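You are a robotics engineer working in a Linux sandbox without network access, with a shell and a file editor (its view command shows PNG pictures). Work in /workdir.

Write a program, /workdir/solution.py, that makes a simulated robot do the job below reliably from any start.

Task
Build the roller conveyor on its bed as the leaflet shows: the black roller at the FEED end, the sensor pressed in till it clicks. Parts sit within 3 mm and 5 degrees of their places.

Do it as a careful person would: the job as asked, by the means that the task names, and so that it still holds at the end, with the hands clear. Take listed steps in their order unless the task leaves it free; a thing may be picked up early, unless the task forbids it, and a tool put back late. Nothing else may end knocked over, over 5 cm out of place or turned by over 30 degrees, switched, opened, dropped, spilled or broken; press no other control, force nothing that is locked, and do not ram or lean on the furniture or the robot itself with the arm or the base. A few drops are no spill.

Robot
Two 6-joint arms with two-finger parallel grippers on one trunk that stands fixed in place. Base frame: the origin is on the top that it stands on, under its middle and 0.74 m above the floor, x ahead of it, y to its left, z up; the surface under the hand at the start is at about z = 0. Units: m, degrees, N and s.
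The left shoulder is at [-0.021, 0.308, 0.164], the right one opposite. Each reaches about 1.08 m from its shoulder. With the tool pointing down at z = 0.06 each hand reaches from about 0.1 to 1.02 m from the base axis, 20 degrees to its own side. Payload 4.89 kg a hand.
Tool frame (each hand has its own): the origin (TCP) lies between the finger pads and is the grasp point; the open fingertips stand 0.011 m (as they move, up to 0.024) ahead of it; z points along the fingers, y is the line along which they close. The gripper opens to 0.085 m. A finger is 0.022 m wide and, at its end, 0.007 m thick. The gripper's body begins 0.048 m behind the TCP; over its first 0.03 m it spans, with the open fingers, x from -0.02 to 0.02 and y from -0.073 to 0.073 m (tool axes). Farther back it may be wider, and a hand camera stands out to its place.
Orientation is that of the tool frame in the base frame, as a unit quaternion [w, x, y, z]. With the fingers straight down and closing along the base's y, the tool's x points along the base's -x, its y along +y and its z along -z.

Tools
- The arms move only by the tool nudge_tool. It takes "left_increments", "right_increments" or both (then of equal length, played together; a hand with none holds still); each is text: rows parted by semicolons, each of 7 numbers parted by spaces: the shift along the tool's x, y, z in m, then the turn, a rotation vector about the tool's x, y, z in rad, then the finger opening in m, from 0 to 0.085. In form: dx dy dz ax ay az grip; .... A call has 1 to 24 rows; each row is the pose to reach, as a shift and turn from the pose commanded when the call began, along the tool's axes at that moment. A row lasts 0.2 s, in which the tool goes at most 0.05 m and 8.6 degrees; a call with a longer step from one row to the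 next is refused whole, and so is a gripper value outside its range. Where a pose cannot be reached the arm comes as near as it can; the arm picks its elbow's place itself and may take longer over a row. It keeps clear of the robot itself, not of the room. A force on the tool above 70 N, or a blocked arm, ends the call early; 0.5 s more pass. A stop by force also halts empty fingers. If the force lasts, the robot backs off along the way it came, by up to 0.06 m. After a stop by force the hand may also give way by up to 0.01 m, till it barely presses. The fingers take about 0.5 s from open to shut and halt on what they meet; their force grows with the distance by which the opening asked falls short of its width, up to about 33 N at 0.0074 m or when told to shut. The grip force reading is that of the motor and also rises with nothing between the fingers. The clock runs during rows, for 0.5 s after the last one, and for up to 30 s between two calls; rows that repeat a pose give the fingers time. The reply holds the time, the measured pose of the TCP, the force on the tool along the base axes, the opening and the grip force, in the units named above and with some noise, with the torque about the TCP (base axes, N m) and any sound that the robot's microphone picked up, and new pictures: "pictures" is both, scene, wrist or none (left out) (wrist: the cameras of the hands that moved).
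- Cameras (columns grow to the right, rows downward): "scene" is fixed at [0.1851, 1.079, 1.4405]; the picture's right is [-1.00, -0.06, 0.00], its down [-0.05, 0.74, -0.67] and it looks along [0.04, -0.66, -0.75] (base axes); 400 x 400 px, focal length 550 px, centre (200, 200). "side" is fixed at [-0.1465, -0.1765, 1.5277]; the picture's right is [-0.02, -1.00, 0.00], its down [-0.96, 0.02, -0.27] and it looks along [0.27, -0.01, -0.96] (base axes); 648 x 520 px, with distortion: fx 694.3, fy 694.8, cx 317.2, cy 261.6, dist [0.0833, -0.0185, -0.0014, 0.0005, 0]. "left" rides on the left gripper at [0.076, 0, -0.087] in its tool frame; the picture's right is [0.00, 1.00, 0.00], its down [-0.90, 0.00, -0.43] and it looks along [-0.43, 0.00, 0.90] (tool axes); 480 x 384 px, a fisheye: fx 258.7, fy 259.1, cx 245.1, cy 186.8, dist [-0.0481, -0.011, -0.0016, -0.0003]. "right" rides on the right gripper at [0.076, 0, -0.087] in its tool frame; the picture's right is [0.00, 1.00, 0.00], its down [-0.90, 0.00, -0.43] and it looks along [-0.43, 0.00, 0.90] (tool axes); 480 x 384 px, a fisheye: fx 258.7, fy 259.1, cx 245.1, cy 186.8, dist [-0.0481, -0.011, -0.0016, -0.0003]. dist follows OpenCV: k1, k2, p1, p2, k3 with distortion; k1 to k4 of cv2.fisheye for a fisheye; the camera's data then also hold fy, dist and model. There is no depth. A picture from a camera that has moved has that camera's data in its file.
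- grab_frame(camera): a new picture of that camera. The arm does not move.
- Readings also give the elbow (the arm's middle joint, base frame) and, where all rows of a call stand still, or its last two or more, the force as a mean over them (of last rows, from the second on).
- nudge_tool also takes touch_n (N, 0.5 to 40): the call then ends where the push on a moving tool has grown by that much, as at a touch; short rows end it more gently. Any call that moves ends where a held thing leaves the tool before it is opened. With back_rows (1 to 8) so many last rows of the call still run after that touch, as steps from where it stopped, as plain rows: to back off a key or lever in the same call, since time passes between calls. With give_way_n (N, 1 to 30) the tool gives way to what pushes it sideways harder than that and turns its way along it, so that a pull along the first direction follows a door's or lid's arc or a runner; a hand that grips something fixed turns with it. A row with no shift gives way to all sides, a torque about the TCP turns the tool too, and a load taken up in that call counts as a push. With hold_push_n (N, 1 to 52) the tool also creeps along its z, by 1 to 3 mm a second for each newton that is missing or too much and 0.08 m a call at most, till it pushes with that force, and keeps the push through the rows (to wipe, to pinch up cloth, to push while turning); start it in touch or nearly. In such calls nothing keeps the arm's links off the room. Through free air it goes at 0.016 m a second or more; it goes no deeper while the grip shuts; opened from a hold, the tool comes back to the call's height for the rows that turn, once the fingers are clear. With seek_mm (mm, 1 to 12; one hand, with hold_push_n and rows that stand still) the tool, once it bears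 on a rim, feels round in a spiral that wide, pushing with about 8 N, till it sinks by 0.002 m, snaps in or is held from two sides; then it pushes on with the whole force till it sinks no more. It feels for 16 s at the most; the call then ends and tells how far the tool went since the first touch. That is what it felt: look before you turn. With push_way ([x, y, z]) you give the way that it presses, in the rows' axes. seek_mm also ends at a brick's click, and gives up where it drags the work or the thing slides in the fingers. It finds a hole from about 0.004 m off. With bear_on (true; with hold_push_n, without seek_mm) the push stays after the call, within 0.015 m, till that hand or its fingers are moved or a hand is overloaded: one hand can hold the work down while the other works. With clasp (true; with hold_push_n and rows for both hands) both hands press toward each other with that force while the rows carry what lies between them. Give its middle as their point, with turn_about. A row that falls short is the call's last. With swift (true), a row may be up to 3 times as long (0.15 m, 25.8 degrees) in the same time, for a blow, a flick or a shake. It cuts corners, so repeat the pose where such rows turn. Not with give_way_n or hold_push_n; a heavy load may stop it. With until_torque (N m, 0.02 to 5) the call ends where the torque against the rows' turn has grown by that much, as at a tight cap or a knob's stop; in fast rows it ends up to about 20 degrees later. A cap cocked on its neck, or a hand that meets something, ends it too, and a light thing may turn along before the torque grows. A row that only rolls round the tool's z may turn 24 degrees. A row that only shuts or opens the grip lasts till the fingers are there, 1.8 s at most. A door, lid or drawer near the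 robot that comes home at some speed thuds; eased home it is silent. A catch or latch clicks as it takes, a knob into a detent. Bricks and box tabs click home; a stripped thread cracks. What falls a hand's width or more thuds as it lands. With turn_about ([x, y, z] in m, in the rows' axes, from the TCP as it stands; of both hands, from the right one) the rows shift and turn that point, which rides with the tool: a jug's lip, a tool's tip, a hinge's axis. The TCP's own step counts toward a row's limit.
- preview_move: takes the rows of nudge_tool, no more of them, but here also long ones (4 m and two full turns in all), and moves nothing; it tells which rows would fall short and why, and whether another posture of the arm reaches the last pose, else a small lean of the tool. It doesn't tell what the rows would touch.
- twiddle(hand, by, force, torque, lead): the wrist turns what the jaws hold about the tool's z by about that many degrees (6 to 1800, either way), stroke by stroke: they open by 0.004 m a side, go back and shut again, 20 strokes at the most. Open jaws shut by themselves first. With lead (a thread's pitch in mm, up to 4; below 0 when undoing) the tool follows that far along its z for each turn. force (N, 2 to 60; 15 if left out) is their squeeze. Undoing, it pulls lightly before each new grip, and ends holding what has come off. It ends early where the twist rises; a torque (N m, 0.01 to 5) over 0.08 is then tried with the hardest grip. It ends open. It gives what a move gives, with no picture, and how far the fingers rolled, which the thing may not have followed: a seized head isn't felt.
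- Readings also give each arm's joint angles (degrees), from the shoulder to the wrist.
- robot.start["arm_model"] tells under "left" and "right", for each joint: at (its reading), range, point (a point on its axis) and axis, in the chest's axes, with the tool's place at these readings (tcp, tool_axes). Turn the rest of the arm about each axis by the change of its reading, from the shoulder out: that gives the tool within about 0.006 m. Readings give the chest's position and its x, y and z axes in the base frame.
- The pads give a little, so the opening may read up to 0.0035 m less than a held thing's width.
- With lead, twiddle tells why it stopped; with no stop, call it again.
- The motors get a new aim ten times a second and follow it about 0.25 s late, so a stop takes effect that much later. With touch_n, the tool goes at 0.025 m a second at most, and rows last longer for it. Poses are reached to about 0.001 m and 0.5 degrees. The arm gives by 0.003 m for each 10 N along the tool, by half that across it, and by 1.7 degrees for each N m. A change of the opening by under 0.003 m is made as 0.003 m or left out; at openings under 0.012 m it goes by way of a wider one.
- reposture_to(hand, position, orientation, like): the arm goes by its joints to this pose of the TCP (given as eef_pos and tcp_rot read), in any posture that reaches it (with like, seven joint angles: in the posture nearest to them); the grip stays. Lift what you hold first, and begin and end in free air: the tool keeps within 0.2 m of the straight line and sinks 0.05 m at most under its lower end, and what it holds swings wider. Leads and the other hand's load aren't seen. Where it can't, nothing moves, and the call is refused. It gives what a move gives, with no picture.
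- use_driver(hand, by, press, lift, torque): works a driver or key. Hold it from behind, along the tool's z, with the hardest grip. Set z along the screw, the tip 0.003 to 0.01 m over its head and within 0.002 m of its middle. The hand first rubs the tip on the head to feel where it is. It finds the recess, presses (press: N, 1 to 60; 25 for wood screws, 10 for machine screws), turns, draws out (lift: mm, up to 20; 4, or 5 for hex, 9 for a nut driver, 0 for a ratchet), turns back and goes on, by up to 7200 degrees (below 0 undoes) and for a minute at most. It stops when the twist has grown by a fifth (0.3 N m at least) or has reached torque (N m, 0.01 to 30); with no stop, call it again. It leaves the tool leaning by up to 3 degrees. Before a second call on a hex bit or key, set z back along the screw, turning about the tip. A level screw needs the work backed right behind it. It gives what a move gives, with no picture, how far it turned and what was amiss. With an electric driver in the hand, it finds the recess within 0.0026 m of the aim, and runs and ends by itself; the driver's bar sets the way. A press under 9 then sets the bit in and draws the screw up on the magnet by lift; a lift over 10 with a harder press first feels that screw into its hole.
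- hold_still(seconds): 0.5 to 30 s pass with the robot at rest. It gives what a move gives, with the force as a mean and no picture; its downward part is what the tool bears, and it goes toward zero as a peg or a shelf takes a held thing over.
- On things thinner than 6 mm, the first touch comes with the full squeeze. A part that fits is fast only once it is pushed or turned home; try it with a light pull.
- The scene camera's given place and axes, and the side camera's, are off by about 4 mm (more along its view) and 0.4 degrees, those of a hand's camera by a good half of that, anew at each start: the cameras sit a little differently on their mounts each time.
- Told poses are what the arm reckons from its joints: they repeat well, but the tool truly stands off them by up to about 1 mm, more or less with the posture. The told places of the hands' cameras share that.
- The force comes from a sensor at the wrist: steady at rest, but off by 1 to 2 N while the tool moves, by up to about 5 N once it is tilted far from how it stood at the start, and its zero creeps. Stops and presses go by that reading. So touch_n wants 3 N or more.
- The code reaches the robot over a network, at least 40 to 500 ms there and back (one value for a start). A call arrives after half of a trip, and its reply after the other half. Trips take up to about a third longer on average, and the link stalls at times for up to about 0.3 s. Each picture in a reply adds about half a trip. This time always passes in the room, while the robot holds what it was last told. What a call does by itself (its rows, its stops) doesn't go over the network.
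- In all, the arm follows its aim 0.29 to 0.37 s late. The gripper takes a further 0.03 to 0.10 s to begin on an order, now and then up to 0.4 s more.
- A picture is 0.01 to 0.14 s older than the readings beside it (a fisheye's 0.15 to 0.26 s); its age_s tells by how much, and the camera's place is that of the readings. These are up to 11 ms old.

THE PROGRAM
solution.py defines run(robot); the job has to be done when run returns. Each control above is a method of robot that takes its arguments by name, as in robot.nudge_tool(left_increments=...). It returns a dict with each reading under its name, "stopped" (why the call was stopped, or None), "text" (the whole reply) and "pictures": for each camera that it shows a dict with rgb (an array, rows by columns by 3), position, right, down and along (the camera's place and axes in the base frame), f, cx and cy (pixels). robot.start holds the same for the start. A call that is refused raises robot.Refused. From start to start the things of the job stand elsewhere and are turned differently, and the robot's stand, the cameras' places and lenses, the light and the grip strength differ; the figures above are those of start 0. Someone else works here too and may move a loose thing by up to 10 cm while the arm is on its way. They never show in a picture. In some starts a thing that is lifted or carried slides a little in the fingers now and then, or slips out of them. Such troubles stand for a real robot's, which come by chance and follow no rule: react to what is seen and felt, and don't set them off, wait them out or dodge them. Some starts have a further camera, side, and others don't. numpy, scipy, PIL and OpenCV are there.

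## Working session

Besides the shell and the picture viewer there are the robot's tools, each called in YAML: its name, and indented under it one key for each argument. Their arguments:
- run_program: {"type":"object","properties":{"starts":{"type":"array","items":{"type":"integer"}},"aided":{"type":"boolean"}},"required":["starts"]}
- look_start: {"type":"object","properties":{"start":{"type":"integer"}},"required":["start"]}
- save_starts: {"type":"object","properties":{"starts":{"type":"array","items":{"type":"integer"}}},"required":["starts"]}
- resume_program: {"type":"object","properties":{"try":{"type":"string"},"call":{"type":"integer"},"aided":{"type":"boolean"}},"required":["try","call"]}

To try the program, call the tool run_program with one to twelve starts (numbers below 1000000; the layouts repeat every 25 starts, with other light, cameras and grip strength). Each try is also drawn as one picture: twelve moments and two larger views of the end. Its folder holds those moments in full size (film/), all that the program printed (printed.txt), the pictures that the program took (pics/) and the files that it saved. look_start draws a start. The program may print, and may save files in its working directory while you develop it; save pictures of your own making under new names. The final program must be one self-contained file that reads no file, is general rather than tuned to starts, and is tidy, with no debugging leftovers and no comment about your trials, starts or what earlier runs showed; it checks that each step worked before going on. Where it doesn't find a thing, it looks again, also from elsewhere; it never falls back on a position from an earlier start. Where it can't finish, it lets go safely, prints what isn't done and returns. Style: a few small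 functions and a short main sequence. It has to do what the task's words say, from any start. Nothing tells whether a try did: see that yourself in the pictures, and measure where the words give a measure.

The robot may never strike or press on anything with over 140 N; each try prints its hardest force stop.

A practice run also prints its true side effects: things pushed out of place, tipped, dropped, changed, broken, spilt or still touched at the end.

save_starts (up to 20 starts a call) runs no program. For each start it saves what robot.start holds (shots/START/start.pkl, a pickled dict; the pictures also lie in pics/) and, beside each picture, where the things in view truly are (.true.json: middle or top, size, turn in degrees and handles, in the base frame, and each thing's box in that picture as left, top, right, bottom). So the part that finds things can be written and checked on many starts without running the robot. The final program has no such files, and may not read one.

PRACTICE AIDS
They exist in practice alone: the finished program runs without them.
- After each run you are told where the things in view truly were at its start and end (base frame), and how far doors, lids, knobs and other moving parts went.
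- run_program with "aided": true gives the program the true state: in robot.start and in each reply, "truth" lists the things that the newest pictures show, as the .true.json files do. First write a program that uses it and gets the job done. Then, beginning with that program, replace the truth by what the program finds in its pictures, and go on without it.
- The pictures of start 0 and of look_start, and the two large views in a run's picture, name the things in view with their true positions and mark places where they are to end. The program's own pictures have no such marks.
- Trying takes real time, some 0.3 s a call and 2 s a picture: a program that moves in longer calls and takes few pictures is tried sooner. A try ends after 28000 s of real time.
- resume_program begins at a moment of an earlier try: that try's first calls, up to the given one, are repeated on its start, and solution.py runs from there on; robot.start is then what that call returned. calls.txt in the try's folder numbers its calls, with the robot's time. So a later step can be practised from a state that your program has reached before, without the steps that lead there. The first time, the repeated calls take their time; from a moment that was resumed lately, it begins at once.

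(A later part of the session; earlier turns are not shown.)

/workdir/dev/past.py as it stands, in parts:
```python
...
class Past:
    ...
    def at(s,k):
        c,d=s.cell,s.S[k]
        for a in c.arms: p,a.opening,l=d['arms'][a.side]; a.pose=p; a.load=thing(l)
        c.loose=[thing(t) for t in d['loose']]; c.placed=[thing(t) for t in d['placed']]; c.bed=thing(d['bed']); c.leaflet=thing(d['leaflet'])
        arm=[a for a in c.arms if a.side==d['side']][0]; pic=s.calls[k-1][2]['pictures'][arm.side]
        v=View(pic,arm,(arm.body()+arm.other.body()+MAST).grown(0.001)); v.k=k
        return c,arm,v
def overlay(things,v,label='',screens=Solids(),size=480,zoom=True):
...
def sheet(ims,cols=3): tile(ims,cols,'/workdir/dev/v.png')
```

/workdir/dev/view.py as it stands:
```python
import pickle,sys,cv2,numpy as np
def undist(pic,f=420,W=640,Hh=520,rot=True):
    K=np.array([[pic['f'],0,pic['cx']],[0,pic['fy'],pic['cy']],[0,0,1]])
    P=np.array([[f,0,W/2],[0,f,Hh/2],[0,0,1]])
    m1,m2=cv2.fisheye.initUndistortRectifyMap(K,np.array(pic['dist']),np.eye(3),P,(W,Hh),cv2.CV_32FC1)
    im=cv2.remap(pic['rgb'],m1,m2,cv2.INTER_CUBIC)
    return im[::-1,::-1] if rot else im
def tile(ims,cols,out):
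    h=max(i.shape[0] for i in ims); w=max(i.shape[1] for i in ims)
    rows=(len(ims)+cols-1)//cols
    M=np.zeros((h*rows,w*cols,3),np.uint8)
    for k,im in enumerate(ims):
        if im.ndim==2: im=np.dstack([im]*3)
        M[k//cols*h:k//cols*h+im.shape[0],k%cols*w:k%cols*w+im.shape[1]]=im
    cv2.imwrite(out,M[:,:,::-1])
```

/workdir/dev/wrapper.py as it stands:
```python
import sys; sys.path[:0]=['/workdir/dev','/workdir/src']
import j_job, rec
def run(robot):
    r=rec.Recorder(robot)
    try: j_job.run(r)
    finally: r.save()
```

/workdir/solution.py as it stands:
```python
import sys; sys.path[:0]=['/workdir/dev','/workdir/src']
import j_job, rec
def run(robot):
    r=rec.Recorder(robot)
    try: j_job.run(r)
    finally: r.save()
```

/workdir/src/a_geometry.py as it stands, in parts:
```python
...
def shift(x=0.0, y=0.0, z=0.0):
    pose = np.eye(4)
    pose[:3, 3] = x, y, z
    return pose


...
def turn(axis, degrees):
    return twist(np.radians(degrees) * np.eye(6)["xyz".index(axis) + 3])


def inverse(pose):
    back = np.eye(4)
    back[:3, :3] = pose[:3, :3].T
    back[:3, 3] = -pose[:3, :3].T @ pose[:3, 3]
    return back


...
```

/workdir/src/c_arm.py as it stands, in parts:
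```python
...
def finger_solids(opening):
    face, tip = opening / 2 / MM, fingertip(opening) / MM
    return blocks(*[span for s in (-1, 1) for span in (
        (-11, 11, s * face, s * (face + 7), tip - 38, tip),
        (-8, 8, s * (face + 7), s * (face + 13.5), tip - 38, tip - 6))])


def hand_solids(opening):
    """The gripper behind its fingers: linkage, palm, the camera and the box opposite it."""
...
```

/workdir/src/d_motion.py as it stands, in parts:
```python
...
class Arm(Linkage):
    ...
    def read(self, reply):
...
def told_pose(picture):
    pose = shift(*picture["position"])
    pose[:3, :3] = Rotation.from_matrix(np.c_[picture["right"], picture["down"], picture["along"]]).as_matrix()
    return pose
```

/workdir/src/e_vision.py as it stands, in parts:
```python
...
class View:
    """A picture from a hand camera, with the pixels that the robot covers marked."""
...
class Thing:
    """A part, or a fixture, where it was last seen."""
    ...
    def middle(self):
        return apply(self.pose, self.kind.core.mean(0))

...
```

```bash
cd /workdir; cat src/h_find.py src/i_hands.py src/j_job.py
```

```text
from g_plan import *


# ---------------------------------------------------------------- finding a loose part

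def around(point, reach):
    return point[0] - reach, point[0] + reach, point[1] - reach, point[1] + reach


def confirmed(thing, view, screens):
    """Whether a view shows the thing where it is thought to be."""
    support = refit(thing, [view], screens, spread=[1e-5] * 6, reaches=(2,)).support
    share = colour_share(thing, [view], screens)
    log(f"    confirm {thing.kind.name} support {support:.2f} share {share:.2f}")  # dev
    return support > 0.6 or support > (0.2 if thing.kind is SILVER_ROLLER else 0.3) and share > thing.kind.least_share


def laid_flat(part):
    """The part as it would lie on the table, on the face that is most nearly down."""
    axis = np.argmax(np.abs(part.pose[2, :3]))
    face = part.pose[:3, axis] * np.sign(part.pose[2, axis])
    level = Thing(part.kind, twist([*part.middle, *np.cross(face, UP)]) @ shift(*-part.middle) @ part.pose)
    return Thing(part.kind, shift(z=-level.lowest) @ level.pose, flat=True)


def best_lookalike(part, screens):
    """Of the poses that look much like a part's, turned or shifted along it, the one its pictures bear out best."""
    kind, views, middle = part.kind, part.views, shift(*part.kind.core.mean(0))
    starts = [Thing(kind, part.pose @ middle @ twin @ inverse(middle)) for twin in kind.lookalikes]
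    if kind in ON_BARE_TABLE and part.lowest < 0.008:
        starts += [laid_flat(start) for start in [part, *starts]]
    fits = [part] + [refit(start, views, screens, spread=(0.005, 0.005, 0.003, 0.04, 0.04, 0.3),
                           reaches=(10, 8, 6, 4, 3, 2, 1.5, 1.5)) for start in starts]
    fits = [refit(Thing(kind, fit.pose @ shift(x * MM), flat=fit.flat), views, screens, reaches=(3, 2, 1.5, 1.5))
            for fit in fits for x in range(-12, 13, 2)]
    best = max(fits, key=lambda fit: fit.support + 0.18 * fit.flat)
    log("    lookalikes", show(part.pose, best.pose), f"{part.support:.2f} {best.support:.2f}", best.flat)  # dev
    return best


def look_round(cell, guess, distance):
    """The parts of a guess's kind that new pictures from that distance show, the nearest to it first."""
    spot = guess.middle
    views = cell.look_at(spot, distance=distance, along=guess.pose[:3, 0])
    kin = joined(part.solids for part in cell.placed + cell.loose if part.kind is guess.kind and part is not guess)
    found = find(guess.kind, 2, views, around(spot, 0.2 + distance / 3), cell.things(but=guess), kin.grown(MM),
                 guess.kind in cell.fallen) if views else []
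    log("    look", guess.kind.name, np.round(spot, 3), round(distance, 2), len(views),  # dev
        [(np.round(part.middle, 4).tolist(), round(float(part.support), 2)) for part in found])  # dev
    return sorted(found, key=lambda part: np.linalg.norm(part.middle - spot))


def inspect(cell, guess):
    """Measures a part from close by, and follows it up if it has moved. None if it is gone."""
    for _ in range(3):
        found = look_round(cell, guess, 0.11 + guess.kind.length / 3)
        if found and np.linalg.norm(found[0].middle - guess.middle) < 0.045:
            cell.note(found[1:])
            return best_lookalike(found[0], cell.things(but=guess))
        found = found or look_round(cell, guess, 0.3)
        if not found:
            return None
        guess.pose = found[0].pose
    return None


def redness(pose, view):
    """How red the middle of the sensor's top face looks, or None where the view does not show it."""
    points = apply(pose, [(x, y, 0.015) for x in (-0.002, 0, 0.002) for y in (-0.002, 0, 0.002)])
    pixels = view.pixels(points)
    if unit(view.pose[:3, 3] - points[4]) @ pose[:3, 2] < 0.3 or sample(view.clear, pixels).min() < 1:
        return None
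    return sample(view.shows("red"), pixels).mean()


def find_dot(cell, sensor):
    """Turns the sensor's pose so that its z axis points to the end with the red dot; tells whether there is one."""
    ends, reds = [sensor.pose, sensor.pose @ turn("x", 180)], []
    for end in ends:
        if end[2, 2] > -0.5 and all(redness(end, view) is None for view in sensor.views):
            sensor.views = sensor.views + cell.look_at(sensor.middle, 1, facing=[unit(end[:3, 2] + 1.2 * UP)])
        seen = [red for red in (redness(end, view) for view in sensor.views) if red is not None]
        reds.append(max(seen, default=0.2))
        log("    dot", seen)  # dev
        if reds[-1] > 0.4:
            break
    sensor.pose = ends[np.argmax(reds)]
    return max(reds) > 0.15 and reds != [0.2, 0.2]


def search_spots(cell, start):
    """Spots all over the table, the nearest to a start first."""
    x0, x1, y0, y1 = cell.table_area()
    spots = itertools.product(np.linspace(x0 + 0.15, x1 - 0.17, 3), np.linspace(y0 + 0.17, y1 - 0.1, 6), [0])
    return sorted(spots, key=lambda spot: np.linalg.norm(spot - start))


def loose_parts(cell, kind):
    """The loose parts of a kind, each freshly measured; when none is known, the table is searched."""
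    guesses = [part for part in cell.loose if part.kind is kind]
    spots = search_spots(cell, (guesses or [cell.bed])[0].middle)
    while guesses or spots and not any(part.kind is kind for part in cell.loose):
        if not guesses:
            guesses = cell.note(look_round(cell, Thing(kind, shift(*spots.pop(0))), 0.27))
            continue
        guess = guesses.pop(0)
        part = inspect(cell, guess)
        cell.loose.remove(guess)
        if part:
            cell.loose.insert(0, part)
            if kind is not SENSOR or find_dot(cell, part):
                yield part
            else:
                cell.loose.remove(part)
from h_find import *


# ---------------------------------------------------------------- picking and seating

PADS = shift(z=0.012)
BETWEEN_PADS = blocks((-10, 10, 0, 0, -12, 22)).skin(0.003)[0]
PIVOTS = 0, -6, 6, -13, 13, -21, 21, -30, 30, -40, 40, -50, 50
LEVEL = (0.0015, 0.0015, 1e-4, 5e-4, 5e-4, 0.005)


def fall_angle(tool):
    """Degrees, about the closing axis, from the fingers' direction to the way a load would slide."""
    return np.degrees(np.arctan2(-tool[2, 0], -tool[2, 2]))


def fit_load(load, views, fall, drop=0.0, pitch=0.0, reaches=(4, 3, 2, 1.5)):
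    """The load, in the tool's axes, fitted to views after a slide between the pads; the first is the hand's own."""
    axes = PADS @ turn("y", fall)
    rest = shift(z=drop) @ turn("y", pitch) @ inverse(axes) @ load.pose
    spread = (0.0004, 0.0004, 0.001, 0.005, 0.01, 0.008) if len(views) == 1 else (0.002, 0.0004, 0.002, 0.005, 0.04, 0.008)
    state, support, evidence = fit_edges(
        load.kind, views, lambda state, view: inverse(view.pose) @ views[0].tool @ axes @ twist(state) @ rest,
        spread, reaches=reaches)
    return Thing(load.kind, axes @ twist(state) @ rest, support, views, evidence)


def locate_load(load, views, drops, pitches):
    """Where some views show the load in the fingers; the less change that takes, the likelier."""
    tool = views[0].tool
    falls = [fall_angle(tool)]
    falls += [fall for fall in (fall_angle(last.tool) for last in load.views[:1]) if abs(fall - falls[0]) > 20]

    def merit(entry):
        fall, fit = entry
        slide = offset(PADS @ turn("y", fall), fit.pose @ inverse(load.pose) @ PADS @ turn("y", fall))
        doubt = (0.06 * ramp(np.linalg.norm(slide[:3]), 0.0005, 0.003) + 0.1 * ramp(-slide[2], 0.001, 0.004)
                 + 0.15 * ramp(abs(slide[4]), 0.01, 0.05)) / len(views)
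        share = colour_share(Thing(load.kind, tool @ fit.pose), views) if load.kind.colour in HUES else 1
        pinched = fit.solids.distance(BETWEEN_PADS).min() < 0.001
        return (fit.evidence + 50) * (fit.support + 1) * (1 - doubt) * share ** 2 * pinched

    fits = sorted(((fall, fit_load(load, views, fall, drop * MM, pitch, (5, 3, 2)))
                   for fall in falls for drop in drops for pitch in pitches), key=merit)
    fits = [(fall, fit_load(fit, views, fall, reaches=(3, 2, 1.5))) for fall, fit in fits[-6:]]
    best = max((falls[0], fit_load(load, views, falls[0])), *fits, key=merit)[1]
    log("    in hand", show(PADS, best.pose @ inverse(load.pose) @ PADS),  # dev
        f"support {best.support:.2f} evidence {best.evidence:.0f} views {len(views)}")  # dev
    return best


def measure_load(cell, arm):
    """Measures the load with the hand's own camera, and notes whether that leaves any doubt."""
    before, arm.load = arm.load, locate_load(arm.load, [cell.snap(arm)], range(-3, 43, 3), (0, -3, 3))
    arm.unsure |= arm.load.support < 0.4 or np.linalg.norm(arm.load.middle - before.middle) > 0.004


def check_load(cell, arm):
    """Measures the load; if it has slid or is hard to make out, the other hand looks at it from the side."""
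    measure_load(cell, arm)
    if arm.unsure:
        heading, sides = arm.other.parked, unit(np.outer((1, -1), arm.pose[:3, 1]) + 0.6 * UP)
        views = cell.look_at(apply(arm.pose, arm.load.middle) - 0.02 * UP, 1, 0.15, facing=sides)
        cell.park(arm.other, heading)
        if views:
            arm.load = locate_load(arm.load, arm.load.views + views, range(-16, 37, 4), PIVOTS)
            arm.unsure = arm.load.support < 0.4


def grip(cell, part, transfer):
    """From just short of the part: checks that it is still there, and closes the fingers on it."""
    arm, view, screens = transfer.arm, cell.snap(transfer.arm), cell.things(but=part)
    seen = refit(part, [view, *part.views], screens, spread=(0.003, 0.003, 0.002, 0.03, 0.03, 0.04))
    log("    hover", show(part.pose, seen.pose), f"support {seen.support:.2f}")  # dev
    if not confirmed(seen, view, screens):
        raise Setback(f"the {part.kind.name} is no longer where it was seen")
    part.pose = seen.pose
    grasp = part.pose @ transfer.grasp
    if not arm.glide(grasp @ shift(z=-0.03), touch_n=6):
        arm.glide(grasp, stride=0.005, touch_n=6)
    log("    down", show(grasp, arm.pose), arm.force)  # dev
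    if offset(arm.pose, grasp)[2] < 0.004:
        arm.set_grip(0)
    log("    grip", arm.opening, show(grasp, arm.pose), arm.force)  # dev
    if not transfer.width - 0.004 < arm.opening < transfer.width + 0.002:
        let_go(arm, transfer.opening)
        cell.fallen.add(part.kind)
        raise Setback(f"the fingers did not get hold of the {part.kind.name}")
    miss = offset(arm.pose, grasp)
    arm.load, arm.held = Thing(part.kind, shift(miss[0], 0, miss[2]) @ inverse(transfer.grasp)), arm.opening
    arm.origin, arm.unsure = [(arm.pose, part.lowest)], False


def approach(cell, part, transfer):
    """Brings the open hand to just short of its grasp; tells whether there was a way."""
    grasp = part.pose @ transfer.grasp
    transfer.arm.set_grip(transfer.opening)
    return cell.go(transfer.arm, grasp @ shift(z=-STANDOFF), then=[grasp])


def fetch(cell, part, transfer):
    """Takes up a loose part and measures it in the fingers; tells whether there was a way to it."""
    arm = transfer.arm
    log(f"  {arm.side} lean {lean(part.pose @ transfer.grasp):.0f}", transfer.opening, transfer.release, transfer.park,  # dev
        np.round(transfer.grasp[:3, 3], 3))  # dev
    if not cell.park(arm.other, transfer.park) or not approach(cell, part, transfer):
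        return False
    grip(cell, part, transfer)
    cell.loose.remove(part)
    for hand in cell.arms:
        hand.sounds.clear()
    arm.glide(shift(z=part.kind.entry + HEADROOM + LIFT) @ arm.pose, stride=0.008)
    measure_load(cell, arm)
    return True


def let_go(arm, opening):
    arm.load = None
    arm.set_grip(opening)
    arm.glide(arm.pose @ shift(z=-STANDOFF), stride=0.015)


def hand_over(cell, give, take, pose):
    """Carries the load to a pose in the air, where the other hand takes it."""
    giver, taker = give.arm, take.arm
    if not cell.go(giver, pose @ inverse(giver.load.pose)):
        raise Setback("there is no way to the handover")
    measure_load(cell, giver)
    part = Thing(giver.load.kind, giver.pose @ giver.load.pose, views=giver.load.views)
    if not approach(cell, part, take):
        raise Setback("the other hand finds no way to the handover")
    grip(cell, part, take)
    taker.origin = []
    let_go(giver, give.opening)
    cell.park(giver, take.park)
    measure_load(cell, taker)


def hover(cell, arm, goal):
    """Carries the load to just above where a tool pose would put it; tells whether there was a way."""
    return cell.go(arm, shift(z=arm.load.kind.entry + HEADROOM + SLIDE) @ goal, then=[goal])


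def lower(arm, goal):
    """Lowers the load until it bears, feeling round if that is on a rim; tells whether it got into its seat."""
    entry = arm.load.kind.entry
    bears = (arm.glide(shift(z=entry + 0.004) @ goal, stride=0.004, touch_n=6)
             or arm.glide(shift(z=-0.012) @ goal, stride=0.002, touch_n=6))
    log("    lowered", np.round((arm.pose[:3, 3] - goal[:3, 3]) * 1000, 1), arm.force)  # dev
    if arm.pose[2, 3] > goal[2, 3] + 0.003:
        arm.press(10)
        log("    pressed", np.round((arm.pose[:3, 3] - goal[:3, 3]) * 1000, 1), arm.force)  # dev
    if goal[2, 3] + 0.65 * entry < arm.pose[2, 3] < goal[2, 3] + entry + 0.004:
        arm.press(10, seek_mm=4)
        log("    sought", np.round((arm.pose[:3, 3] - goal[:3, 3]) * 1000, 1), arm.force, pose_error(arm.pose, goal)[1])  # dev
    return bears and arm.pose[2, 3] < goal[2, 3] + 0.65 * entry


def realign(cell, views, screens=Solids()):
    """Corrects the pose of the bed, with all that stands on it, from some views."""
    things = [cell.bed, *cell.placed]
    screens = screens + joined(part.solids for part in cell.loose)
    seen = refit(Thing(Group(things), np.eye(4)), views, screens, LEVEL, reaches=(6, 4, 3, 2, 1.5))
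    log("    bed", show(cell.bed.pose, seen.pose @ cell.bed.pose), f"{seen.support:.2f}")  # dev
    if seen.support > 0.55:
        for thing in things:
            thing.pose = seen.pose @ thing.pose


def seat_load(cell, step, arm, twin):
    """Carries the load to its seat and sets it in."""
    def goal():
        return step.seat(cell) @ twin @ inverse(arm.load.pose)

    for _ in range(4):
        if not hover(cell, arm, goal()):
            break
        check_load(cell, arm)
        realign(cell, arm.load.views[:1], arm.load.solids.at(arm.pose))
        if arm.load.support < 0.2 or not hover(cell, arm, goal()):
            break
        above = arm.pose[2, 3]
        if lower(arm, goal()):
            return
        arm.unsure = True
        arm.glide(shift(z=above - arm.pose[2, 3]) @ arm.pose, stride=0.006)
    raise Setback(f"the {step.kind.name} does not go into its seat")


def put_down(cell, arm, places):
    """Sets the load down at the first of some places in reach, each a tool pose over a floor height, or else here."""
    kind = arm.load.kind

    def goal(tool, floor):
        return shift(z=floor - Thing(kind, tool @ arm.load.pose).lowest) @ tool

    place = next((place for place in places if hover(cell, arm, goal(*place))), None) or (arm.pose, 0)
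    lower(arm, goal(*place))
    cell.fallen.add(kind)
    cell.loose.insert(0, Thing(kind, arm.pose @ arm.load.pose))
    let_go(arm, arm.held + 0.012)


def is_at(cell, part, views):
    """Whether the views show a part within tolerance of its pose."""
    seen = refit(part, views, cell.things(but=part), spread=(0.0015, 0.0015, 0.001, 0.01, 0.01, 0.01))
    error = np.linalg.norm(apply(seen.pose, part.kind.core) - apply(part.pose, part.kind.core), axis=1).max()
    log("    placed", part.kind.name, show(part.pose, seen.pose), f"{error * 1000:.1f} support {seen.support:.2f}")  # dev
    return seen.support > 0.55 and error < 0.0035


def check_seated(cell, step, arm, twin):
    """Looks at a part that was let go of; it counts as placed only if it is seen in its seat."""
    part = Thing(step.kind, step.seat(cell) @ twin)
    for look in (lambda: [cell.snap(arm)]), (lambda: cell.look_at(part.middle, distance=0.18)):
        views = look()
        realign(cell, views, part.solids)
        part.pose = step.seat(cell) @ twin
        if is_at(cell, part, views):
            cell.settle(refit(part, views, cell.things(), np.divide(LEVEL, 3), reaches=(3, 2, 1.5)))
            return
    cell.loose.insert(0, part)
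    cell.fallen.add(step.kind)
    raise Setback(f"the {step.kind.name} is not in its seat")


def press_home(cell, sensor):
    """Bears on the sensor's top with closed fingers, harder and harder, until it clicks."""
    top = shift(*apply(sensor.pose, (0, 0, 0.015)))
    tools = [(arm, top @ turn("z", heading_of(sensor.pose) + yaw) @ turn("y", 180) @ shift(z=-fingertip(0)))
             for arm in cell.arms for yaw in (0, 90, 180, 270)]
    tools = [(arm, tool) for arm, tool in tools if arm.solve(tool) is not None]
    for arm, tool in sorted(tools, key=lambda entry: strain(entry[0].solve(entry[1]))):
        cell.park(arm.other)
        if cell.go(arm, shift(z=0.03) @ tool, then=[tool]):
            arm.set_grip(0)
            arm.glide(shift(z=-0.004) @ tool, stride=0.003, touch_n=5)
            for force in 15, 22, 29, 36, 43:
                if not cell.heard("snap", "click"):
                    arm.press(force)
            arm.glide(shift(z=STANDOFF) @ tool, stride=0.008)
            break
    if not cell.heard("snap", "click"):
        raise Setback("the sensor has not clicked")
from i_hands import *


# ---------------------------------------------------------------- the job

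ATTEMPTS = 10


@dataclass
class Step:
    """A part and its seat: a place on the bed, or on the parts that some earlier steps set."""
    kind: Kind
    place: np.ndarray
    on: tuple = ()

    def seat(self, cell):
        drifts = [cell.placed[index].middle - Thing(STEPS[index].kind, cell.bed.pose @ STEPS[index].place).middle
                  for index in self.on]
        return shift(*np.mean(drifts or [np.zeros(3)], axis=0)) @ cell.bed.pose @ self.place


STEPS = ([Step(FRAME, shift(0, y, 0.012)) for y in (0.04, -0.04)]
         + [Step(BLACK_ROLLER if x == NOTCHES[0] else SILVER_ROLLER, shift(x * MM, 0, 0.051) @ turn("z", 90), (0, 1))
            for x in NOTCHES]
         + [Step(RAIL, shift(0, y, 0.062), (index,)) for index, y in enumerate((0.04, -0.04))]
         + [Step(END_STOP, shift(0.145, 0, 0.012)), Step(ARCH, shift(0.04, 0, 0.012)),
            Step(SENSOR, shift(0.04, 0, 0.135), (11,))])


def deliver(cell, step, transfer):
    seat_load(cell, step, transfer.arm, transfer.twin)
    let_go(transfer.arm, transfer.release)
    check_seated(cell, step, transfer.arm, transfer.twin)


def has_landed(cell, step, part):
    """Whether a part lies in its seat already, as after a slip just above it."""
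    for twin in step.kind.twins:
        seated = Thing(step.kind, step.seat(cell) @ twin)
        if seated.solids.distance(apply(part.pose, step.kind.core)).max() < 0.001:
            cell.loose.remove(part)
            cell.settle(seated)
            return True
    return False


def install(cell, step):
    """One attempt to bring a part to its seat: directly, or turned over by way of the other hand or the table."""
    for part in loose_parts(cell, step.kind):
        seat = step.seat(cell)
        if has_landed(cell, step, part):
            return None
        for transfer in ways(cell, part, seat, cell.tried):
            if fetch(cell, part, transfer):
                return deliver(cell, step, transfer)
        if step.kind in (FRAME, RAIL):
            for give, take, pose in handovers(cell, part, seat):
                log("  handover", np.round(pose[:3, 3], 2), np.round(take.grasp[:3, 3], 3))  # dev
                if fetch(cell, part, give):
                    hand_over(cell, give, take, pose)
                    return deliver(cell, step, take)
        else:
            for transfer, pose in stopovers(cell, part, seat):
                log("  stopover", np.round(pose[:3, 3], 2), round(pose[2, 2], 1))  # dev
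                if fetch(cell, part, transfer):
                    put_down(cell, transfer.arm, [(pose @ inverse(transfer.arm.load.pose), 0)])
                    cell.tried.clear()
                    raise Setback(f"the {step.kind.name} had to be set down, to be taken anew")
    cell.tried.clear()
    raise Setback(f"no {step.kind.name} can be taken to its seat")


def recover(cell):
    """Empties the hands after a setback; a part that fell will be looked for under the hand."""
    for arm in cell.arms:
        try:
            if arm.load and not arm.lost_load:
                moves = [spot - apply(arm.pose, arm.load.middle) for spot in cell.free_spots(arm.load)]
                put_down(cell, arm, arm.origin + [(shift(*move) @ arm.pose, 0) for move in moves])
        except Setback as setback:
            print(f"Setback: {setback}.")
        if arm.lost_load:
            kind, (x, y, _) = arm.load.kind, apply(arm.pose, arm.load.middle)
            cell.loose.insert(0, Thing(kind, shift(x, y, 0.02) @ shift(*-kind.core.mean(0))))
            cell.fallen.add(kind)
            cell.tried.clear()
            let_go(arm, arm.held + 0.012)


def persist(cell, action, *arguments):
    """Tries an action again after each setback, a few times."""
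    cell.tried.clear()
    for attempt in range(ATTEMPTS):
        try:
            return action(cell, *arguments)
        except Setback as setback:
            print(f"Setback: {setback}.")
            recover(cell)
            if attempt == ATTEMPTS - 1 or any(arm.load for arm in cell.arms):
                raise


def misplaced(cell):
    """The names of the parts that a last look does not show in their seats."""
    doubtful = list(cell.placed)
    for x in -0.08, 0.08, 0:
        if doubtful:
            views = cell.look_at(apply(cell.bed.pose, (x, 0, 0.05)), distance=0.22)
            realign(cell, views)
            doubtful = [part for part in doubtful if not is_at(cell, part, views)]
    return [part.kind.name for part in doubtful]


def stand_clear(cell):
    """Puts down whatever is still held, and takes both hands away from the work."""
    for action, *arguments in (recover,), *((Cell.park, arm) for arm in cell.arms):
        try:
            action(cell, *arguments)
        except (Setback, cell.robot.Refused) as trouble:
            print(f"While standing clear: {trouble}.")


def run(robot):
    cell = Cell(robot)
    try:
        cell.explore()
        log([(t.kind.name, np.round(t.middle, 3).tolist(), round(float(t.support), 2)) for t in cell.loose])  # dev
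        for step in STEPS:
            log(step.kind.name)  # dev
            persist(cell, install, step)
        persist(cell, press_home, cell.placed[-1])
        wrong = misplaced(cell)
        print(f"Not seen in place: {', '.join(wrong)}." if wrong else "The conveyor is built and the sensor has clicked.")
    except (Setback, robot.Refused) as trouble:
        left = [step.kind.name for step in STEPS[len(cell.placed):]] + ["the sensor's click"]
        print(f"Stopped: {trouble}. Not done: {', '.join(left)}.")
    stand_clear(cell)
```

```bash
cd /workdir; cat dev/build.py; python dev/build.py final; wc -l solution.py; grep -n "log(\|show(\|# dev" solution.py | head; python -c "import ast;ast.parse(open('solution.py').read())"; python -m pyflakes solution.py 2>&1 | head
```

```text
"""build.py [final]: concatenates src into solution.py (final) or restores the dev wrapper"""
import re,sys,shutil
ORDER='a_geometry c_arm b_parts d_motion e_vision f_cell g_plan h_find i_hands j_job'.split()
def text():
    out=[]
    for name in ORDER:
        lines=[l for l in open(f'/workdir/src/{name}.py').read().split('\n') if not re.match(r'from [a-z]_\w+ import \*',l) and not l.endswith('# dev')]
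        out.append('\n'.join(lines).strip('\n'))
    s='\n\n\n'.join(out)+'\n'
    return re.sub(r'\n{4,}','\n\n\n',s)
if __name__=='__main__':
    if sys.argv[1:]==['final']:
        s=text(); compile(s,'solution.py','exec'); open('/workdir/solution.py','w').write(s); print(len(s.split('\n')),'lines')
    else: shutil.copy('/workdir/dev/wrapper.py','/workdir/solution.py'); print('wrapper')
1851 lines
1850 solution.py
822:            "silver": grey * ramp(np.log(value + 0.01), -1.0, 0.7),
823:            "white": grey * ramp(np.log(value + 0.01), -0.4, 0.5),
824:            "ink": ramp(np.log(image.min(2) + 0.01), 0, -1.4)}[colour]
python3.13: No module named pyflakes
```

run_program:
  starts: [103,110,116]

```text
start 103: the program ran to its end; ended at 948 s after 468 calls; force stops 0; side effects: none; picture: runs/023_start103/film.png
truly, at the start (base frame, m): side frame middle [0.387, -0.353, 0.039], turned -113.0 degrees; guide rail middle [0.134, -0.069, 0.008], turned 63.0 degrees; side frame middle [0.436, -0.374, 0.039], turned -113.0 degrees; guide rail middle [0.228, -0.362, 0.008], turned -60.0 degrees; drive roller middle [0.23, 0.252, 0.018], turned -83.0 degrees; roller middle [0.235, 0.212, 0.018], turned -83.0 degrees; roller middle [0.24, 0.173, 0.018], turned -83.0 degrees; roller middle [0.273, 0.466, 0.012], turned -36.0 degrees; roller middle [0.22, 0.332, 0.018], turned -83.0 degrees; roller middle [0.225, 0.292, 0.018], turned -83.0 degrees; sensor arch middle [0.478, 0.36, 0.013], turned -10.0 degrees; end stop middle [0.45, 0.044, 0.044], turned 11.0 degrees; counting sensor middle [0.435, 0.223, 0.012], turned 3.0 degrees; leaflet middle [0.627, 0.038, 0.133], turned -91.0 degrees; frame rack middle [0.411, -0.364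, 0.009], turned -113.0 degrees; arch stand middle [0.384, 0.358, 0.009], turned -10.0 degrees
truly, at the end (base frame, m): side frame middle [0.27, -0.049, 0.043], turned -90.0 degrees; guide rail middle [0.27, -0.049, 0.07], turned 90.0 degrees; side frame middle [0.35, -0.049, 0.043], turned -90.0 degrees; guide rail middle [0.35, -0.049, 0.07], turned -90.0 degrees; drive roller middle [0.309, 0.051, 0.051], turned -90.0 degrees; roller middle [0.31, -0.069, 0.051], turned -90.0 degrees; roller middle [0.31, 0.011, 0.051], turned -90.0 degrees; roller middle [0.31, -0.15, 0.051], turned -90.0 degrees; roller middle [0.31, -0.029, 0.051], turned -90.0 degrees; roller middle [0.31, -0.109, 0.051], turned -90.0 degrees; sensor arch middle [0.31, -0.09, 0.07], turned 90.0 degrees; end stop middle [0.31, -0.196, 0.048], turned 90.0 degrees; counting sensor middle [0.31, -0.09, 0.135], turned 90.0 degrees; frame rack middle [0.411, -0.364, 0.009], turned -113.0 degrees; arch stand middle [0.383, 0.358, 0.009], turned -10.0 degrees
Setback: the sensor is no longer where it was seen.
The conveyor is built and the sensor has clicked.

start 110: the program ran to its end; ended at 2440 s after 1763 calls; force stops 0; side effects: none; picture: runs/023_start110/film.png
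truly, at the start (base frame, m): side frame middle [0.362, -0.308, 0.039], turned -100.0 degrees; guide rail middle [0.139, -0.196, 0.008], turned 111.0 degrees; side frame middle [0.415, -0.317, 0.039], turned -100.0 degrees; guide rail middle [0.295, -0.281, 0.008], turned -89.0 degrees; drive roller middle [0.269, 0.389, 0.018], turned -96.0 degrees; roller middle [0.264, 0.35, 0.018], turned -96.0 degrees; roller middle [0.406, 0.272, 0.012], turned -88.0 degrees; roller middle [0.373, 0.568, 0.012], turned 19.0 degrees; roller middle [0.278, 0.469, 0.018], turned -96.0 degrees; roller middle [0.273, 0.429, 0.018], turned -96.0 degrees; sensor arch middle [0.456, 0.516, 0.058], turned -125.0 degrees; end stop middle [0.438, 0.181, 0.044], turned -2.0 degrees; counting sensor middle [0.533, 0.282, 0.012], turned 86.0 degrees; leaflet middle [0.617, 0.013, 0.133], turned -95.0 degrees; arch stand middle [0.41, 0.415, 0.009], turned 0.0 degrees; frame rack middle [0.389, -0.312, 0.009], turned -100.0 degrees
truly, at the end (base frame, m): side frame middle [0.27, 0.05, 0.043], turned -90.0 degrees; guide rail middle [0.139, -0.196, 0.008], turned 111.0 degrees; side frame middle [0.35, 0.05, 0.043], turned -90.0 degrees; guide rail middle [0.295, -0.281, 0.008], turned -89.0 degrees; drive roller middle [0.31, 0.15, 0.051], turned 91.0 degrees; roller middle [0.31, 0.11, 0.051], turned 91.0 degrees; roller middle [0.311, 0.03, 0.051], turned 90.0 degrees; roller middle [0.31, -0.01, 0.051], turned 91.0 degrees; roller middle [0.278, 0.469, 0.018], turned -96.0 degrees; roller middle [0.311, 0.07, 0.051], turned -89.0 degrees; sensor arch middle [0.457, 0.516, 0.058], turned -125.0 degrees; end stop middle [0.438, 0.181, 0.044], turned -2.0 degrees; counting sensor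 middle [0.533, 0.282, 0.012], turned 86.0 degrees; arch stand middle [0.41, 0.415, 0.009], turned 0.0 degrees; frame rack middle [0.389, -0.312, 0.009], turned -100.0 degrees
Setback: the black roller slipped out of the fingers.
Setback: the silver roller is no longer where it was seen.
Setback: no silver roller can be taken to its seat.
Setback: no silver roller can be taken to its seat.
Setback: no silver roller can be taken to its seat.
Setback: no silver roller can be taken to its seat.
Setback: no silver roller can be taken to its seat.
Setback: no silver roller can be taken to its seat.
Setback: no silver roller can be taken to its seat.
Setback: no silver roller can be taken to its seat.
Setback: no silver roller can be taken to its seat.
Setback: no silver roller can be taken to its seat.
Stopped: no silver roller can be taken to its seat. Not done: silver roller, guide rail, guide rail, end stop, sensor arch, sensor, the sensor's click.

start 116: the program ran to its end; ended at 5982 s after 2789 calls; force stops 0; side effects: none; picture: runs/023_start116/film.png
truly, at the start (base frame, m): side frame middle [0.417, -0.317, 0.039], turned -68.0 degrees; guide rail middle [0.064, -0.196, 0.008], turned 65.0 degrees; side frame middle [0.467, -0.297, 0.039], turned -68.0 degrees; guide rail middle [0.26, -0.299, 0.008], turned -76.0 degrees; drive roller middle [0.217, 0.392, 0.018], turned -107.0 degrees; roller middle [0.205, 0.354, 0.018], turned -107.0 degrees; roller middle [0.169, 0.245, 0.012], turned -108.0 degrees; roller middle [0.262, 0.546, 0.016], turned -16.0 degrees; roller middle [0.24, 0.468, 0.018], turned -107.0 degrees; roller middle [0.229, 0.43, 0.018], turned -107.0 degrees; sensor arch middle [0.386, 0.561, 0.062],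 turned -24.0 degrees; end stop middle [0.455, 0.116, 0.044], turned -16.0 degrees; counting sensor middle [0.446, 0.212, 0.012], turned -172.0 degrees; leaflet middle [0.603, 0.114, 0.133], turned -91.0 degrees; frame rack middle [0.442, -0.307, 0.009], turned -68.0 degrees; slotted block middle [0.455, 0.116, 0.009], turned -16.0 degrees
truly, at the end (base frame, m): side frame middle [0.27, 0.05, 0.043], turned 90.0 degrees; guide rail middle [0.35, 0.051, 0.07], turned 90.0 degrees; side frame middle [0.35, 0.05, 0.043], turned 90.0 degrees; guide rail middle [0.27, 0.051, 0.07], turned -90.0 degrees; drive roller middle [0.31, 0.151, 0.051], turned 90.0 degrees; roller middle [0.311, 0.031, 0.051], turned 90.0 degrees; roller middle [0.31, -0.049, 0.051], turned -90.0 degrees; roller middle [0.311, -0.009, 0.051], turned -90.0 degrees; roller middle [0.31, 0.111, 0.051], turned -90.0 degrees; roller middle [0.311, 0.07, 0.051], turned 90.0 degrees; sensor arch middle [0.31, 0.01, 0.07], turned -90.0 degrees; end stop middle [0.31, -0.096, 0.048], turned -90.0 degrees; counting sensor middle [0.31, 0.01, 0.135], turned 90.0 degrees; arch stand middle [0.4, 0.454, 0.009], turned 2.0 degrees; frame rack middle [0.442, -0.307, 0.009], turned -68.0 degrees
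Setback: the sensor slipped out of the fingers.
Setback: no sensor can be taken to its seat.
Setback: no sensor can be taken to its seat.
Setback: no sensor can be taken to its seat.
Setback: no sensor can be taken to its seat.
Setback: the sensor is no longer where it was seen.
Setback: no sensor can be taken to its seat.
Setback: no sensor can be taken to its seat.
The conveyor is built and the sensor has clicked.
```

View /workdir/runs/023_start110/film.png

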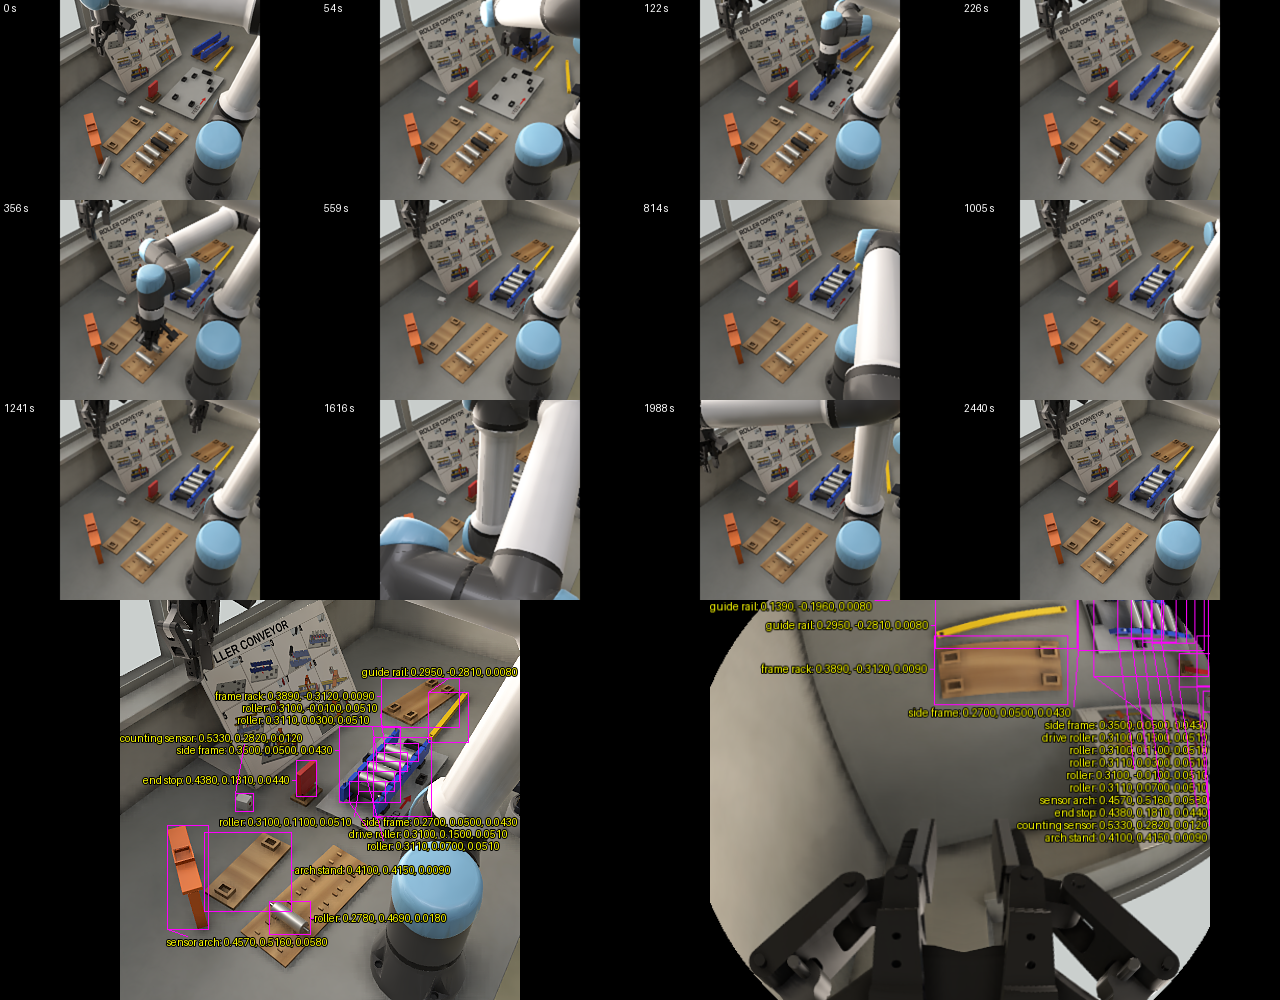

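```bash
cd /workdir; cat dev/past.py dev/wrapper.py dev/t35.py dev/t36.py; cat dev/sub.py; ls runs/023_start116/ ; ls runs/023_start116/pics | wc -l; du -sh runs
```

```text
"""Past(run).at(k) -> (cell, arm, view) as they were at the snap of call k"""
import sys,pickle; sys.path[:0]=['/workdir/dev','/workdir/src']
from j_job import *
from view import tile
KINDS={k.name:k for k in [*KIT,BED,LEAFLET]}
def thing(t): return t and Thing(KINDS[t[0]],t[1].copy(),t[2])
class Past:
    def __init__(s,run):
        s.start,s.calls=pickle.load(open(f'/workdir/runs/{run}/rec.pkl','rb')); s.S=pickle.load(open(f'/workdir/runs/{run}/states.pkl','rb'))
        s.cell=Cell(s); s.keys=[k for k in s.S if k!='cal']
        for a in s.cell.arms: a.camera_error,a.white=s.S['cal'][a.side]
    def at(s,k):
        c,d=s.cell,s.S[k]
        for a in c.arms: p,a.opening,l=d['arms'][a.side]; a.pose=p; a.load=thing(l)
        c.loose=[thing(t) for t in d['loose']]; c.placed=[thing(t) for t in d['placed']]; c.bed=thing(d['bed']); c.leaflet=thing(d['leaflet'])
        arm=[a for a in c.arms if a.side==d['side']][0]; pic=s.calls[k-1][2]['pictures'][arm.side]
        v=View(pic,arm,(arm.body()+arm.other.body()+MAST).grown(0.001)); v.k=k
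        return c,arm,v
def overlay(things,v,label='',screens=Solids(),size=480,zoom=True):
    px=[v.pixels(apply(t.pose,visible_edges(t.kind,v,inverse(v.pose)@t.pose,screens)[0])) for t in things]
    allpx=np.concatenate(px) if px and zoom else np.zeros((0,2))
    if not len(allpx): allpx=np.array([[15,15.],[465,369]])
    lo,hi=allpx.min(0),allpx.max(0); c=(lo+hi)/2; z=size/max((hi-lo).max()+30,90)
    A=np.array([[-z,0,size/2+z*c[0]],[0,-z,size/2+z*c[1]]])
    im=cv2.warpAffine(np.uint8(np.clip(v.image/v.arm.white*170,0,255)),A,(size,size),flags=cv2.INTER_CUBIC)
    for p,col in zip(px,itertools.cycle([(0,255,0),(255,0,255),(255,255,0),(0,255,255)])):
        for u,w in p@A[:,:2].T+A[:,2]: cv2.circle(im,(int(round(u)),int(round(w))),1,col,-1)
    cv2.putText(im,f'{v.k} {label}',(4,16),0,0.5,(255,255,0),1); return im
def sheet(ims,cols=3): tile(ims,cols,'/workdir/dev/v.png')
import sys; sys.path[:0]=['/workdir/dev','/workdir/src']
import j_job, rec
def run(robot):
    r=rec.Recorder(robot)
    try: j_job.run(r)
    finally: r.save()
# benchmark set: (label, run, view keys, pose) for real and phantom silver rollers
from past import *
import glob,os,re
cases=[]
for d in sorted(glob.glob('/workdir/runs/02[012]*')):
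    run=os.path.basename(d); P=Past(run); K=P.keys
    for i,k in enumerate(K[:-1]):
        if P.S[k]['caller']=='grip' and P.S[K[i+1]]['caller']=='measure_load' and P.S[k]['loose'][0][0]=='silver roller':
            ks=K[i-2:i]
            if all(P.S[j]['caller']=='look_at' for j in ks): cases.append((1,run,ks,P.S[k]['loose'][0][1]))
print(len(cases))
P=Past('022_start32'); K=[k for k in P.keys if 283<=k<=830 and P.S[k]['caller']=='look_at']
for a,b in zip(K,K[1:]):
    if b-a==3 and a%2:
        views=[P.at(j)[2] for j in (a,b)]; c,arm,v=P.at(b); c.loose=[t for t in c.loose if t.kind is not SILVER_ROLLER]
        eye,z=v.pose[:3,3],v.pose[:3,2]; spot=eye-z*eye[2]/z[2]
        kin=joined(t.solids for t in c.placed if t.kind is SILVER_ROLLER).grown(MM)
        for t in find(SILVER_ROLLER,2,views,around(spot,0.25),c.things(),kin,True):
            cases.append((int(np.linalg.norm(t.middle-[0.244,0.552,0.012])<0.012),'022_start32',[a,b],t.pose))
print(len(cases),sum(c[0] for c in cases)); pickle.dump(cases,open('/tmp/silver.pkl','wb'))
from past import *
import e_vision,functools
cases=pickle.load(open('/tmp/silver.pkl','rb'))
PP=functools.cache(Past)
data=[]
for lab,run,ks,pose in cases:
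    P=PP(run); views=[P.at(j)[2] for j in ks]; c=P.cell; c.loose=[t for t in c.loose if np.linalg.norm(t.middle-pose[:3,3])>0.02]
    data.append((lab,run,ks,pose,views,c.things()))
def make(offs,shine):
  def find_edges(view, pixels, normals, reach, shiny):
    steps = np.arange(-reach - 1.5, reach + 1.51, 0.5)
    line=pixels[:, None] + steps[:, None] * normals[:, None]; tang=(normals[:,::-1]*[1,-1])[:,None]
    profile = np.mean([sample(view.image, line+o*tang) for o in offs],axis=0)
    change = profile[:, 2:] - profile[:, :-2]
    if shiny: change = shine * change - (shine-0.5) * change.mean(2, keepdims=True)
    slope = np.linalg.norm(change, axis=2) / np.sqrt(profile[:, 1:-1].sum(2) + 30)
    before, peak, after = slope[:, :-2], slope[:, 1:-1], slope[:, 2:]
    steps = steps[2:-2]
    merit = np.minimum(peak, 1.5) * np.exp(-(steps / reach) ** 2) * (peak >= before) * (peak > after)
    best = np.arange(len(pixels)), merit.argmax(1)
    bend = np.minimum(before[best] - 2 * peak[best] + after[best], -1e-6)
    return steps[best[1]] + np.clip(0.25 * (before[best] - after[best]) / bend, -0.5, 0.5), peak[best] * (merit[best] > 0)
  return find_edges
def q(x): return np.round(np.percentile(x,[0,5,25,50,75,95,100]),2)
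lab=np.array([d[0] for d in data]); low=np.array([Thing(SILVER_ROLLER,d[3]).lowest<0.022 for d in data]); print('low phantoms',np.sum(low&(lab==0)))
for offs,shine in ((0,),2.5),((-2,0,2),2.5),((-3,-1,1,3),2.5),((-2,0,2),1.5):
    e_vision.find_edges=make(offs,shine)
    fits=[refit(Thing(SILVER_ROLLER,d[3]),d[4],d[5],reaches=(3,2,1.5,1.5)) for d in data]
    s=np.array([f.support for f in fits]); s1=np.array([min(refit(f,[v],d[5],spread=[1e-5]*6,reaches=(1.5,)).support for v in d[4]) for f,d in zip(fits,data)])
    print(offs,shine,'\n real',q(s[lab==1]),q(s1[lab==1]),'\n phantom',q(s[lab==0]),q(s1[lab==0]),'\n low',q(s[low&(lab==0)]),q(s1[low&(lab==0)]))
sh=np.array([colour_share(f,d[4],d[5]) for f,d in zip(fits,data)]); print(q(sh[lab==1]),q(sh[lab==0]))
ph=sorted([(f.support,i) for i,f in enumerate(fits) if not lab[i] and low[i]])[::-1][:8]
sheet([overlay([fits[i]],v,f'{s:.2f}',data[i][5],size=220) for s,i in ph for v in data[i][4]],8)
def sub(p,*pairs):
    p='/workdir/src/'+p; s=open(p).read()
    for a,b in pairs:
        assert s.count(a)==1,(p,a,s.count(a))
        s=s.replace(a,b)
    open(p,'w').write(s)
def between(p,first,last,new):
    """replace from the text first up to (not including) the text last (None: the end)"""
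    p='/workdir/src/'+p; s=open(p).read()
    a=s.index(first); b=len(s) if last is None else s.index(last,a+1)
    open(p,'w').write(s[:a]+new+s[b:])
calls.txt
film
film.png
pics
printed.txt
solution.py
1592
3.2G	runs
```

```bash
cd /workdir/runs/023_start110; head -5 calls.txt | cut -c1-200; ls pics | head -5; cat pics/$(ls pics | grep json | sed -n 8p); echo; cat printed.txt | head; grep -n grab_frame calls.txt | sed -n 55,100p | cut -c1-80 | tr '\n' ';'
```

```text
1 1.9 s nudge_tool
2 4.5 s nudge_tool
3 4.6 s preview_move
4 6.9 s nudge_tool
5 7.0 s grab_frame
000_left.json
000_left.png
000_right.json
000_right.png
000_scene.json
{"position": [0.3799, -0.16, 0.4508], "right": [0.0006, 1.0, 0.0029], "down": [0.9799, 0.0, -0.1994], "along": [-0.1994, 0.0029, -0.9799], "f": 258.7, "cx": 245.1, "cy": 186.8, "fy": 259.1, "dist": [-0.0481, -0.011, -0.0016, -0.0003], "model": "fisheye", "age_s": 0.204}
Setback: the black roller slipped out of the fingers.
Setback: the silver roller is no longer where it was seen.
Setback: no silver roller can be taken to its seat.
Setback: no silver roller can be taken to its seat.
Setback: no silver roller can be taken to its seat.
Setback: no silver roller can be taken to its seat.
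Setback: no silver roller can be taken to its seat.
Setback: no silver roller can be taken to its seat.
Setback: no silver roller can be taken to its seat.
Setback: no silver roller can be taken to its seat.
240:240 396.3 s grab_frame;243:243 400.3 s grab_frame;246:246 403.7 s grab_frame;250:250 410.6 s grab_frame;255:255 419.7 s grab_frame;259:259 428.0 s grab_frame;266:266 440.7 s grab_frame;269:269 445.7 s grab_frame;272:272 450.5 s grab_frame;280:280 474.9 s grab_frame;285:285 483.9 s grab_frame;290:290 497.6 s grab_frame;297:297 510.4 s grab_frame;302:302 519.0 s grab_frame;305:305 522.2 s grab_frame;310:310 529.5 s grab_frame;313:313 532.3 s grab_frame;318:318 541.2 s grab_frame;321:321 544.6 s grab_frame;326:326 552.5 s grab_frame;329:329 555.2 s grab_frame;334:334 562.9 s grab_frame;337:337 565.7 s grab_frame;342:342 574.5 s grab_frame;346:346 582.9 s grab_frame;349:349 587.6 s grab_frame;352:352 590.2 s grab_frame;357:357 596.7 s grab_frame;360:360 599.5 s grab_frame;365:365 605.8 s grab_frame;368:368 608.9 s grab_frame;373:373 615.0 s grab_frame;376:376 617.7 s grab_frame;379:379 621.3 s grab_frame;382:382 624.6 s grab_frame;385:385 628.6 s grab_frame;388:388 631.2 s grab_frame;393:393 638.8 s grab_frame;396:396 642.0 s grab_frame;399:399 645.8 s grab_frame;402:402 650.2 s grab_frame;405:405 653.6 s grab_frame;408:408 657.0 s grab_frame;411:411 660.4 s grab_frame;414:414 664.0 s grab_frame;418:418 671.9 s grab_frame;
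```

```bash
cd /workdir/dev; cat > shots.py <<'E'
"""Shots(run): views from a run's pics folder (no recorded state)"""
from past import *
import json,glob,os
from PIL import Image
class Fake: pass
MOUNT=shift(0.076,0,-0.087); MOUNT[:3,:3]=Rotation.from_matrix(np.c_[[0,1,0],[-0.90,0,-0.43],[-0.43,0,0.90]]).as_matrix()
def shots(run):
    return sorted((int(os.path.basename(f).split('_')[0]),f[:-5]) for f in glob.glob(f'/workdir/runs/{run}/pics/*.json') if re.search('left|right',f))
import re
def load(f,white=None):
    p=json.load(open(f+'.json')); p['rgb']=np.array(Image.open(f+'.png').convert('RGB'))
    a=Fake(); a.mount=MOUNT; a.camera_error=np.eye(4); a.pose=told_pose(p)@inverse(MOUNT); a.white=np.array(white if white is not None else [170.,170,170])
    v=View(p,a,(hand_solids(0.05)+finger_solids(0.05)).at(a.pose)); v.k=os.path.basename(f); return v
E
cat > t40.py <<'E'
from shots import *
S=shots('023_start110'); print(len(S),[k for k,f in S][:120:6])
tgt=Thing(SILVER_ROLLER,shift(0.278,0.469,0.018)@turn('z',-6))
ims=[]
for k,f in S:
    p=json.load(open(f+'.json'))
    if np.linalg.norm(np.array(p['position'])[:2]-tgt.middle[:2])<0.2 and len(ims)<18 and k>25:
        v=load(f); ims.append(overlay([],v,'',size=300))
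sheet(ims,6)
E
python t40.py
```

```text
477 [0, 20, 45, 69, 100, 131, 171, 206, 240, 269, 291, 324, 354, 379, 403, 426, 446, 466, 485, 503]
```

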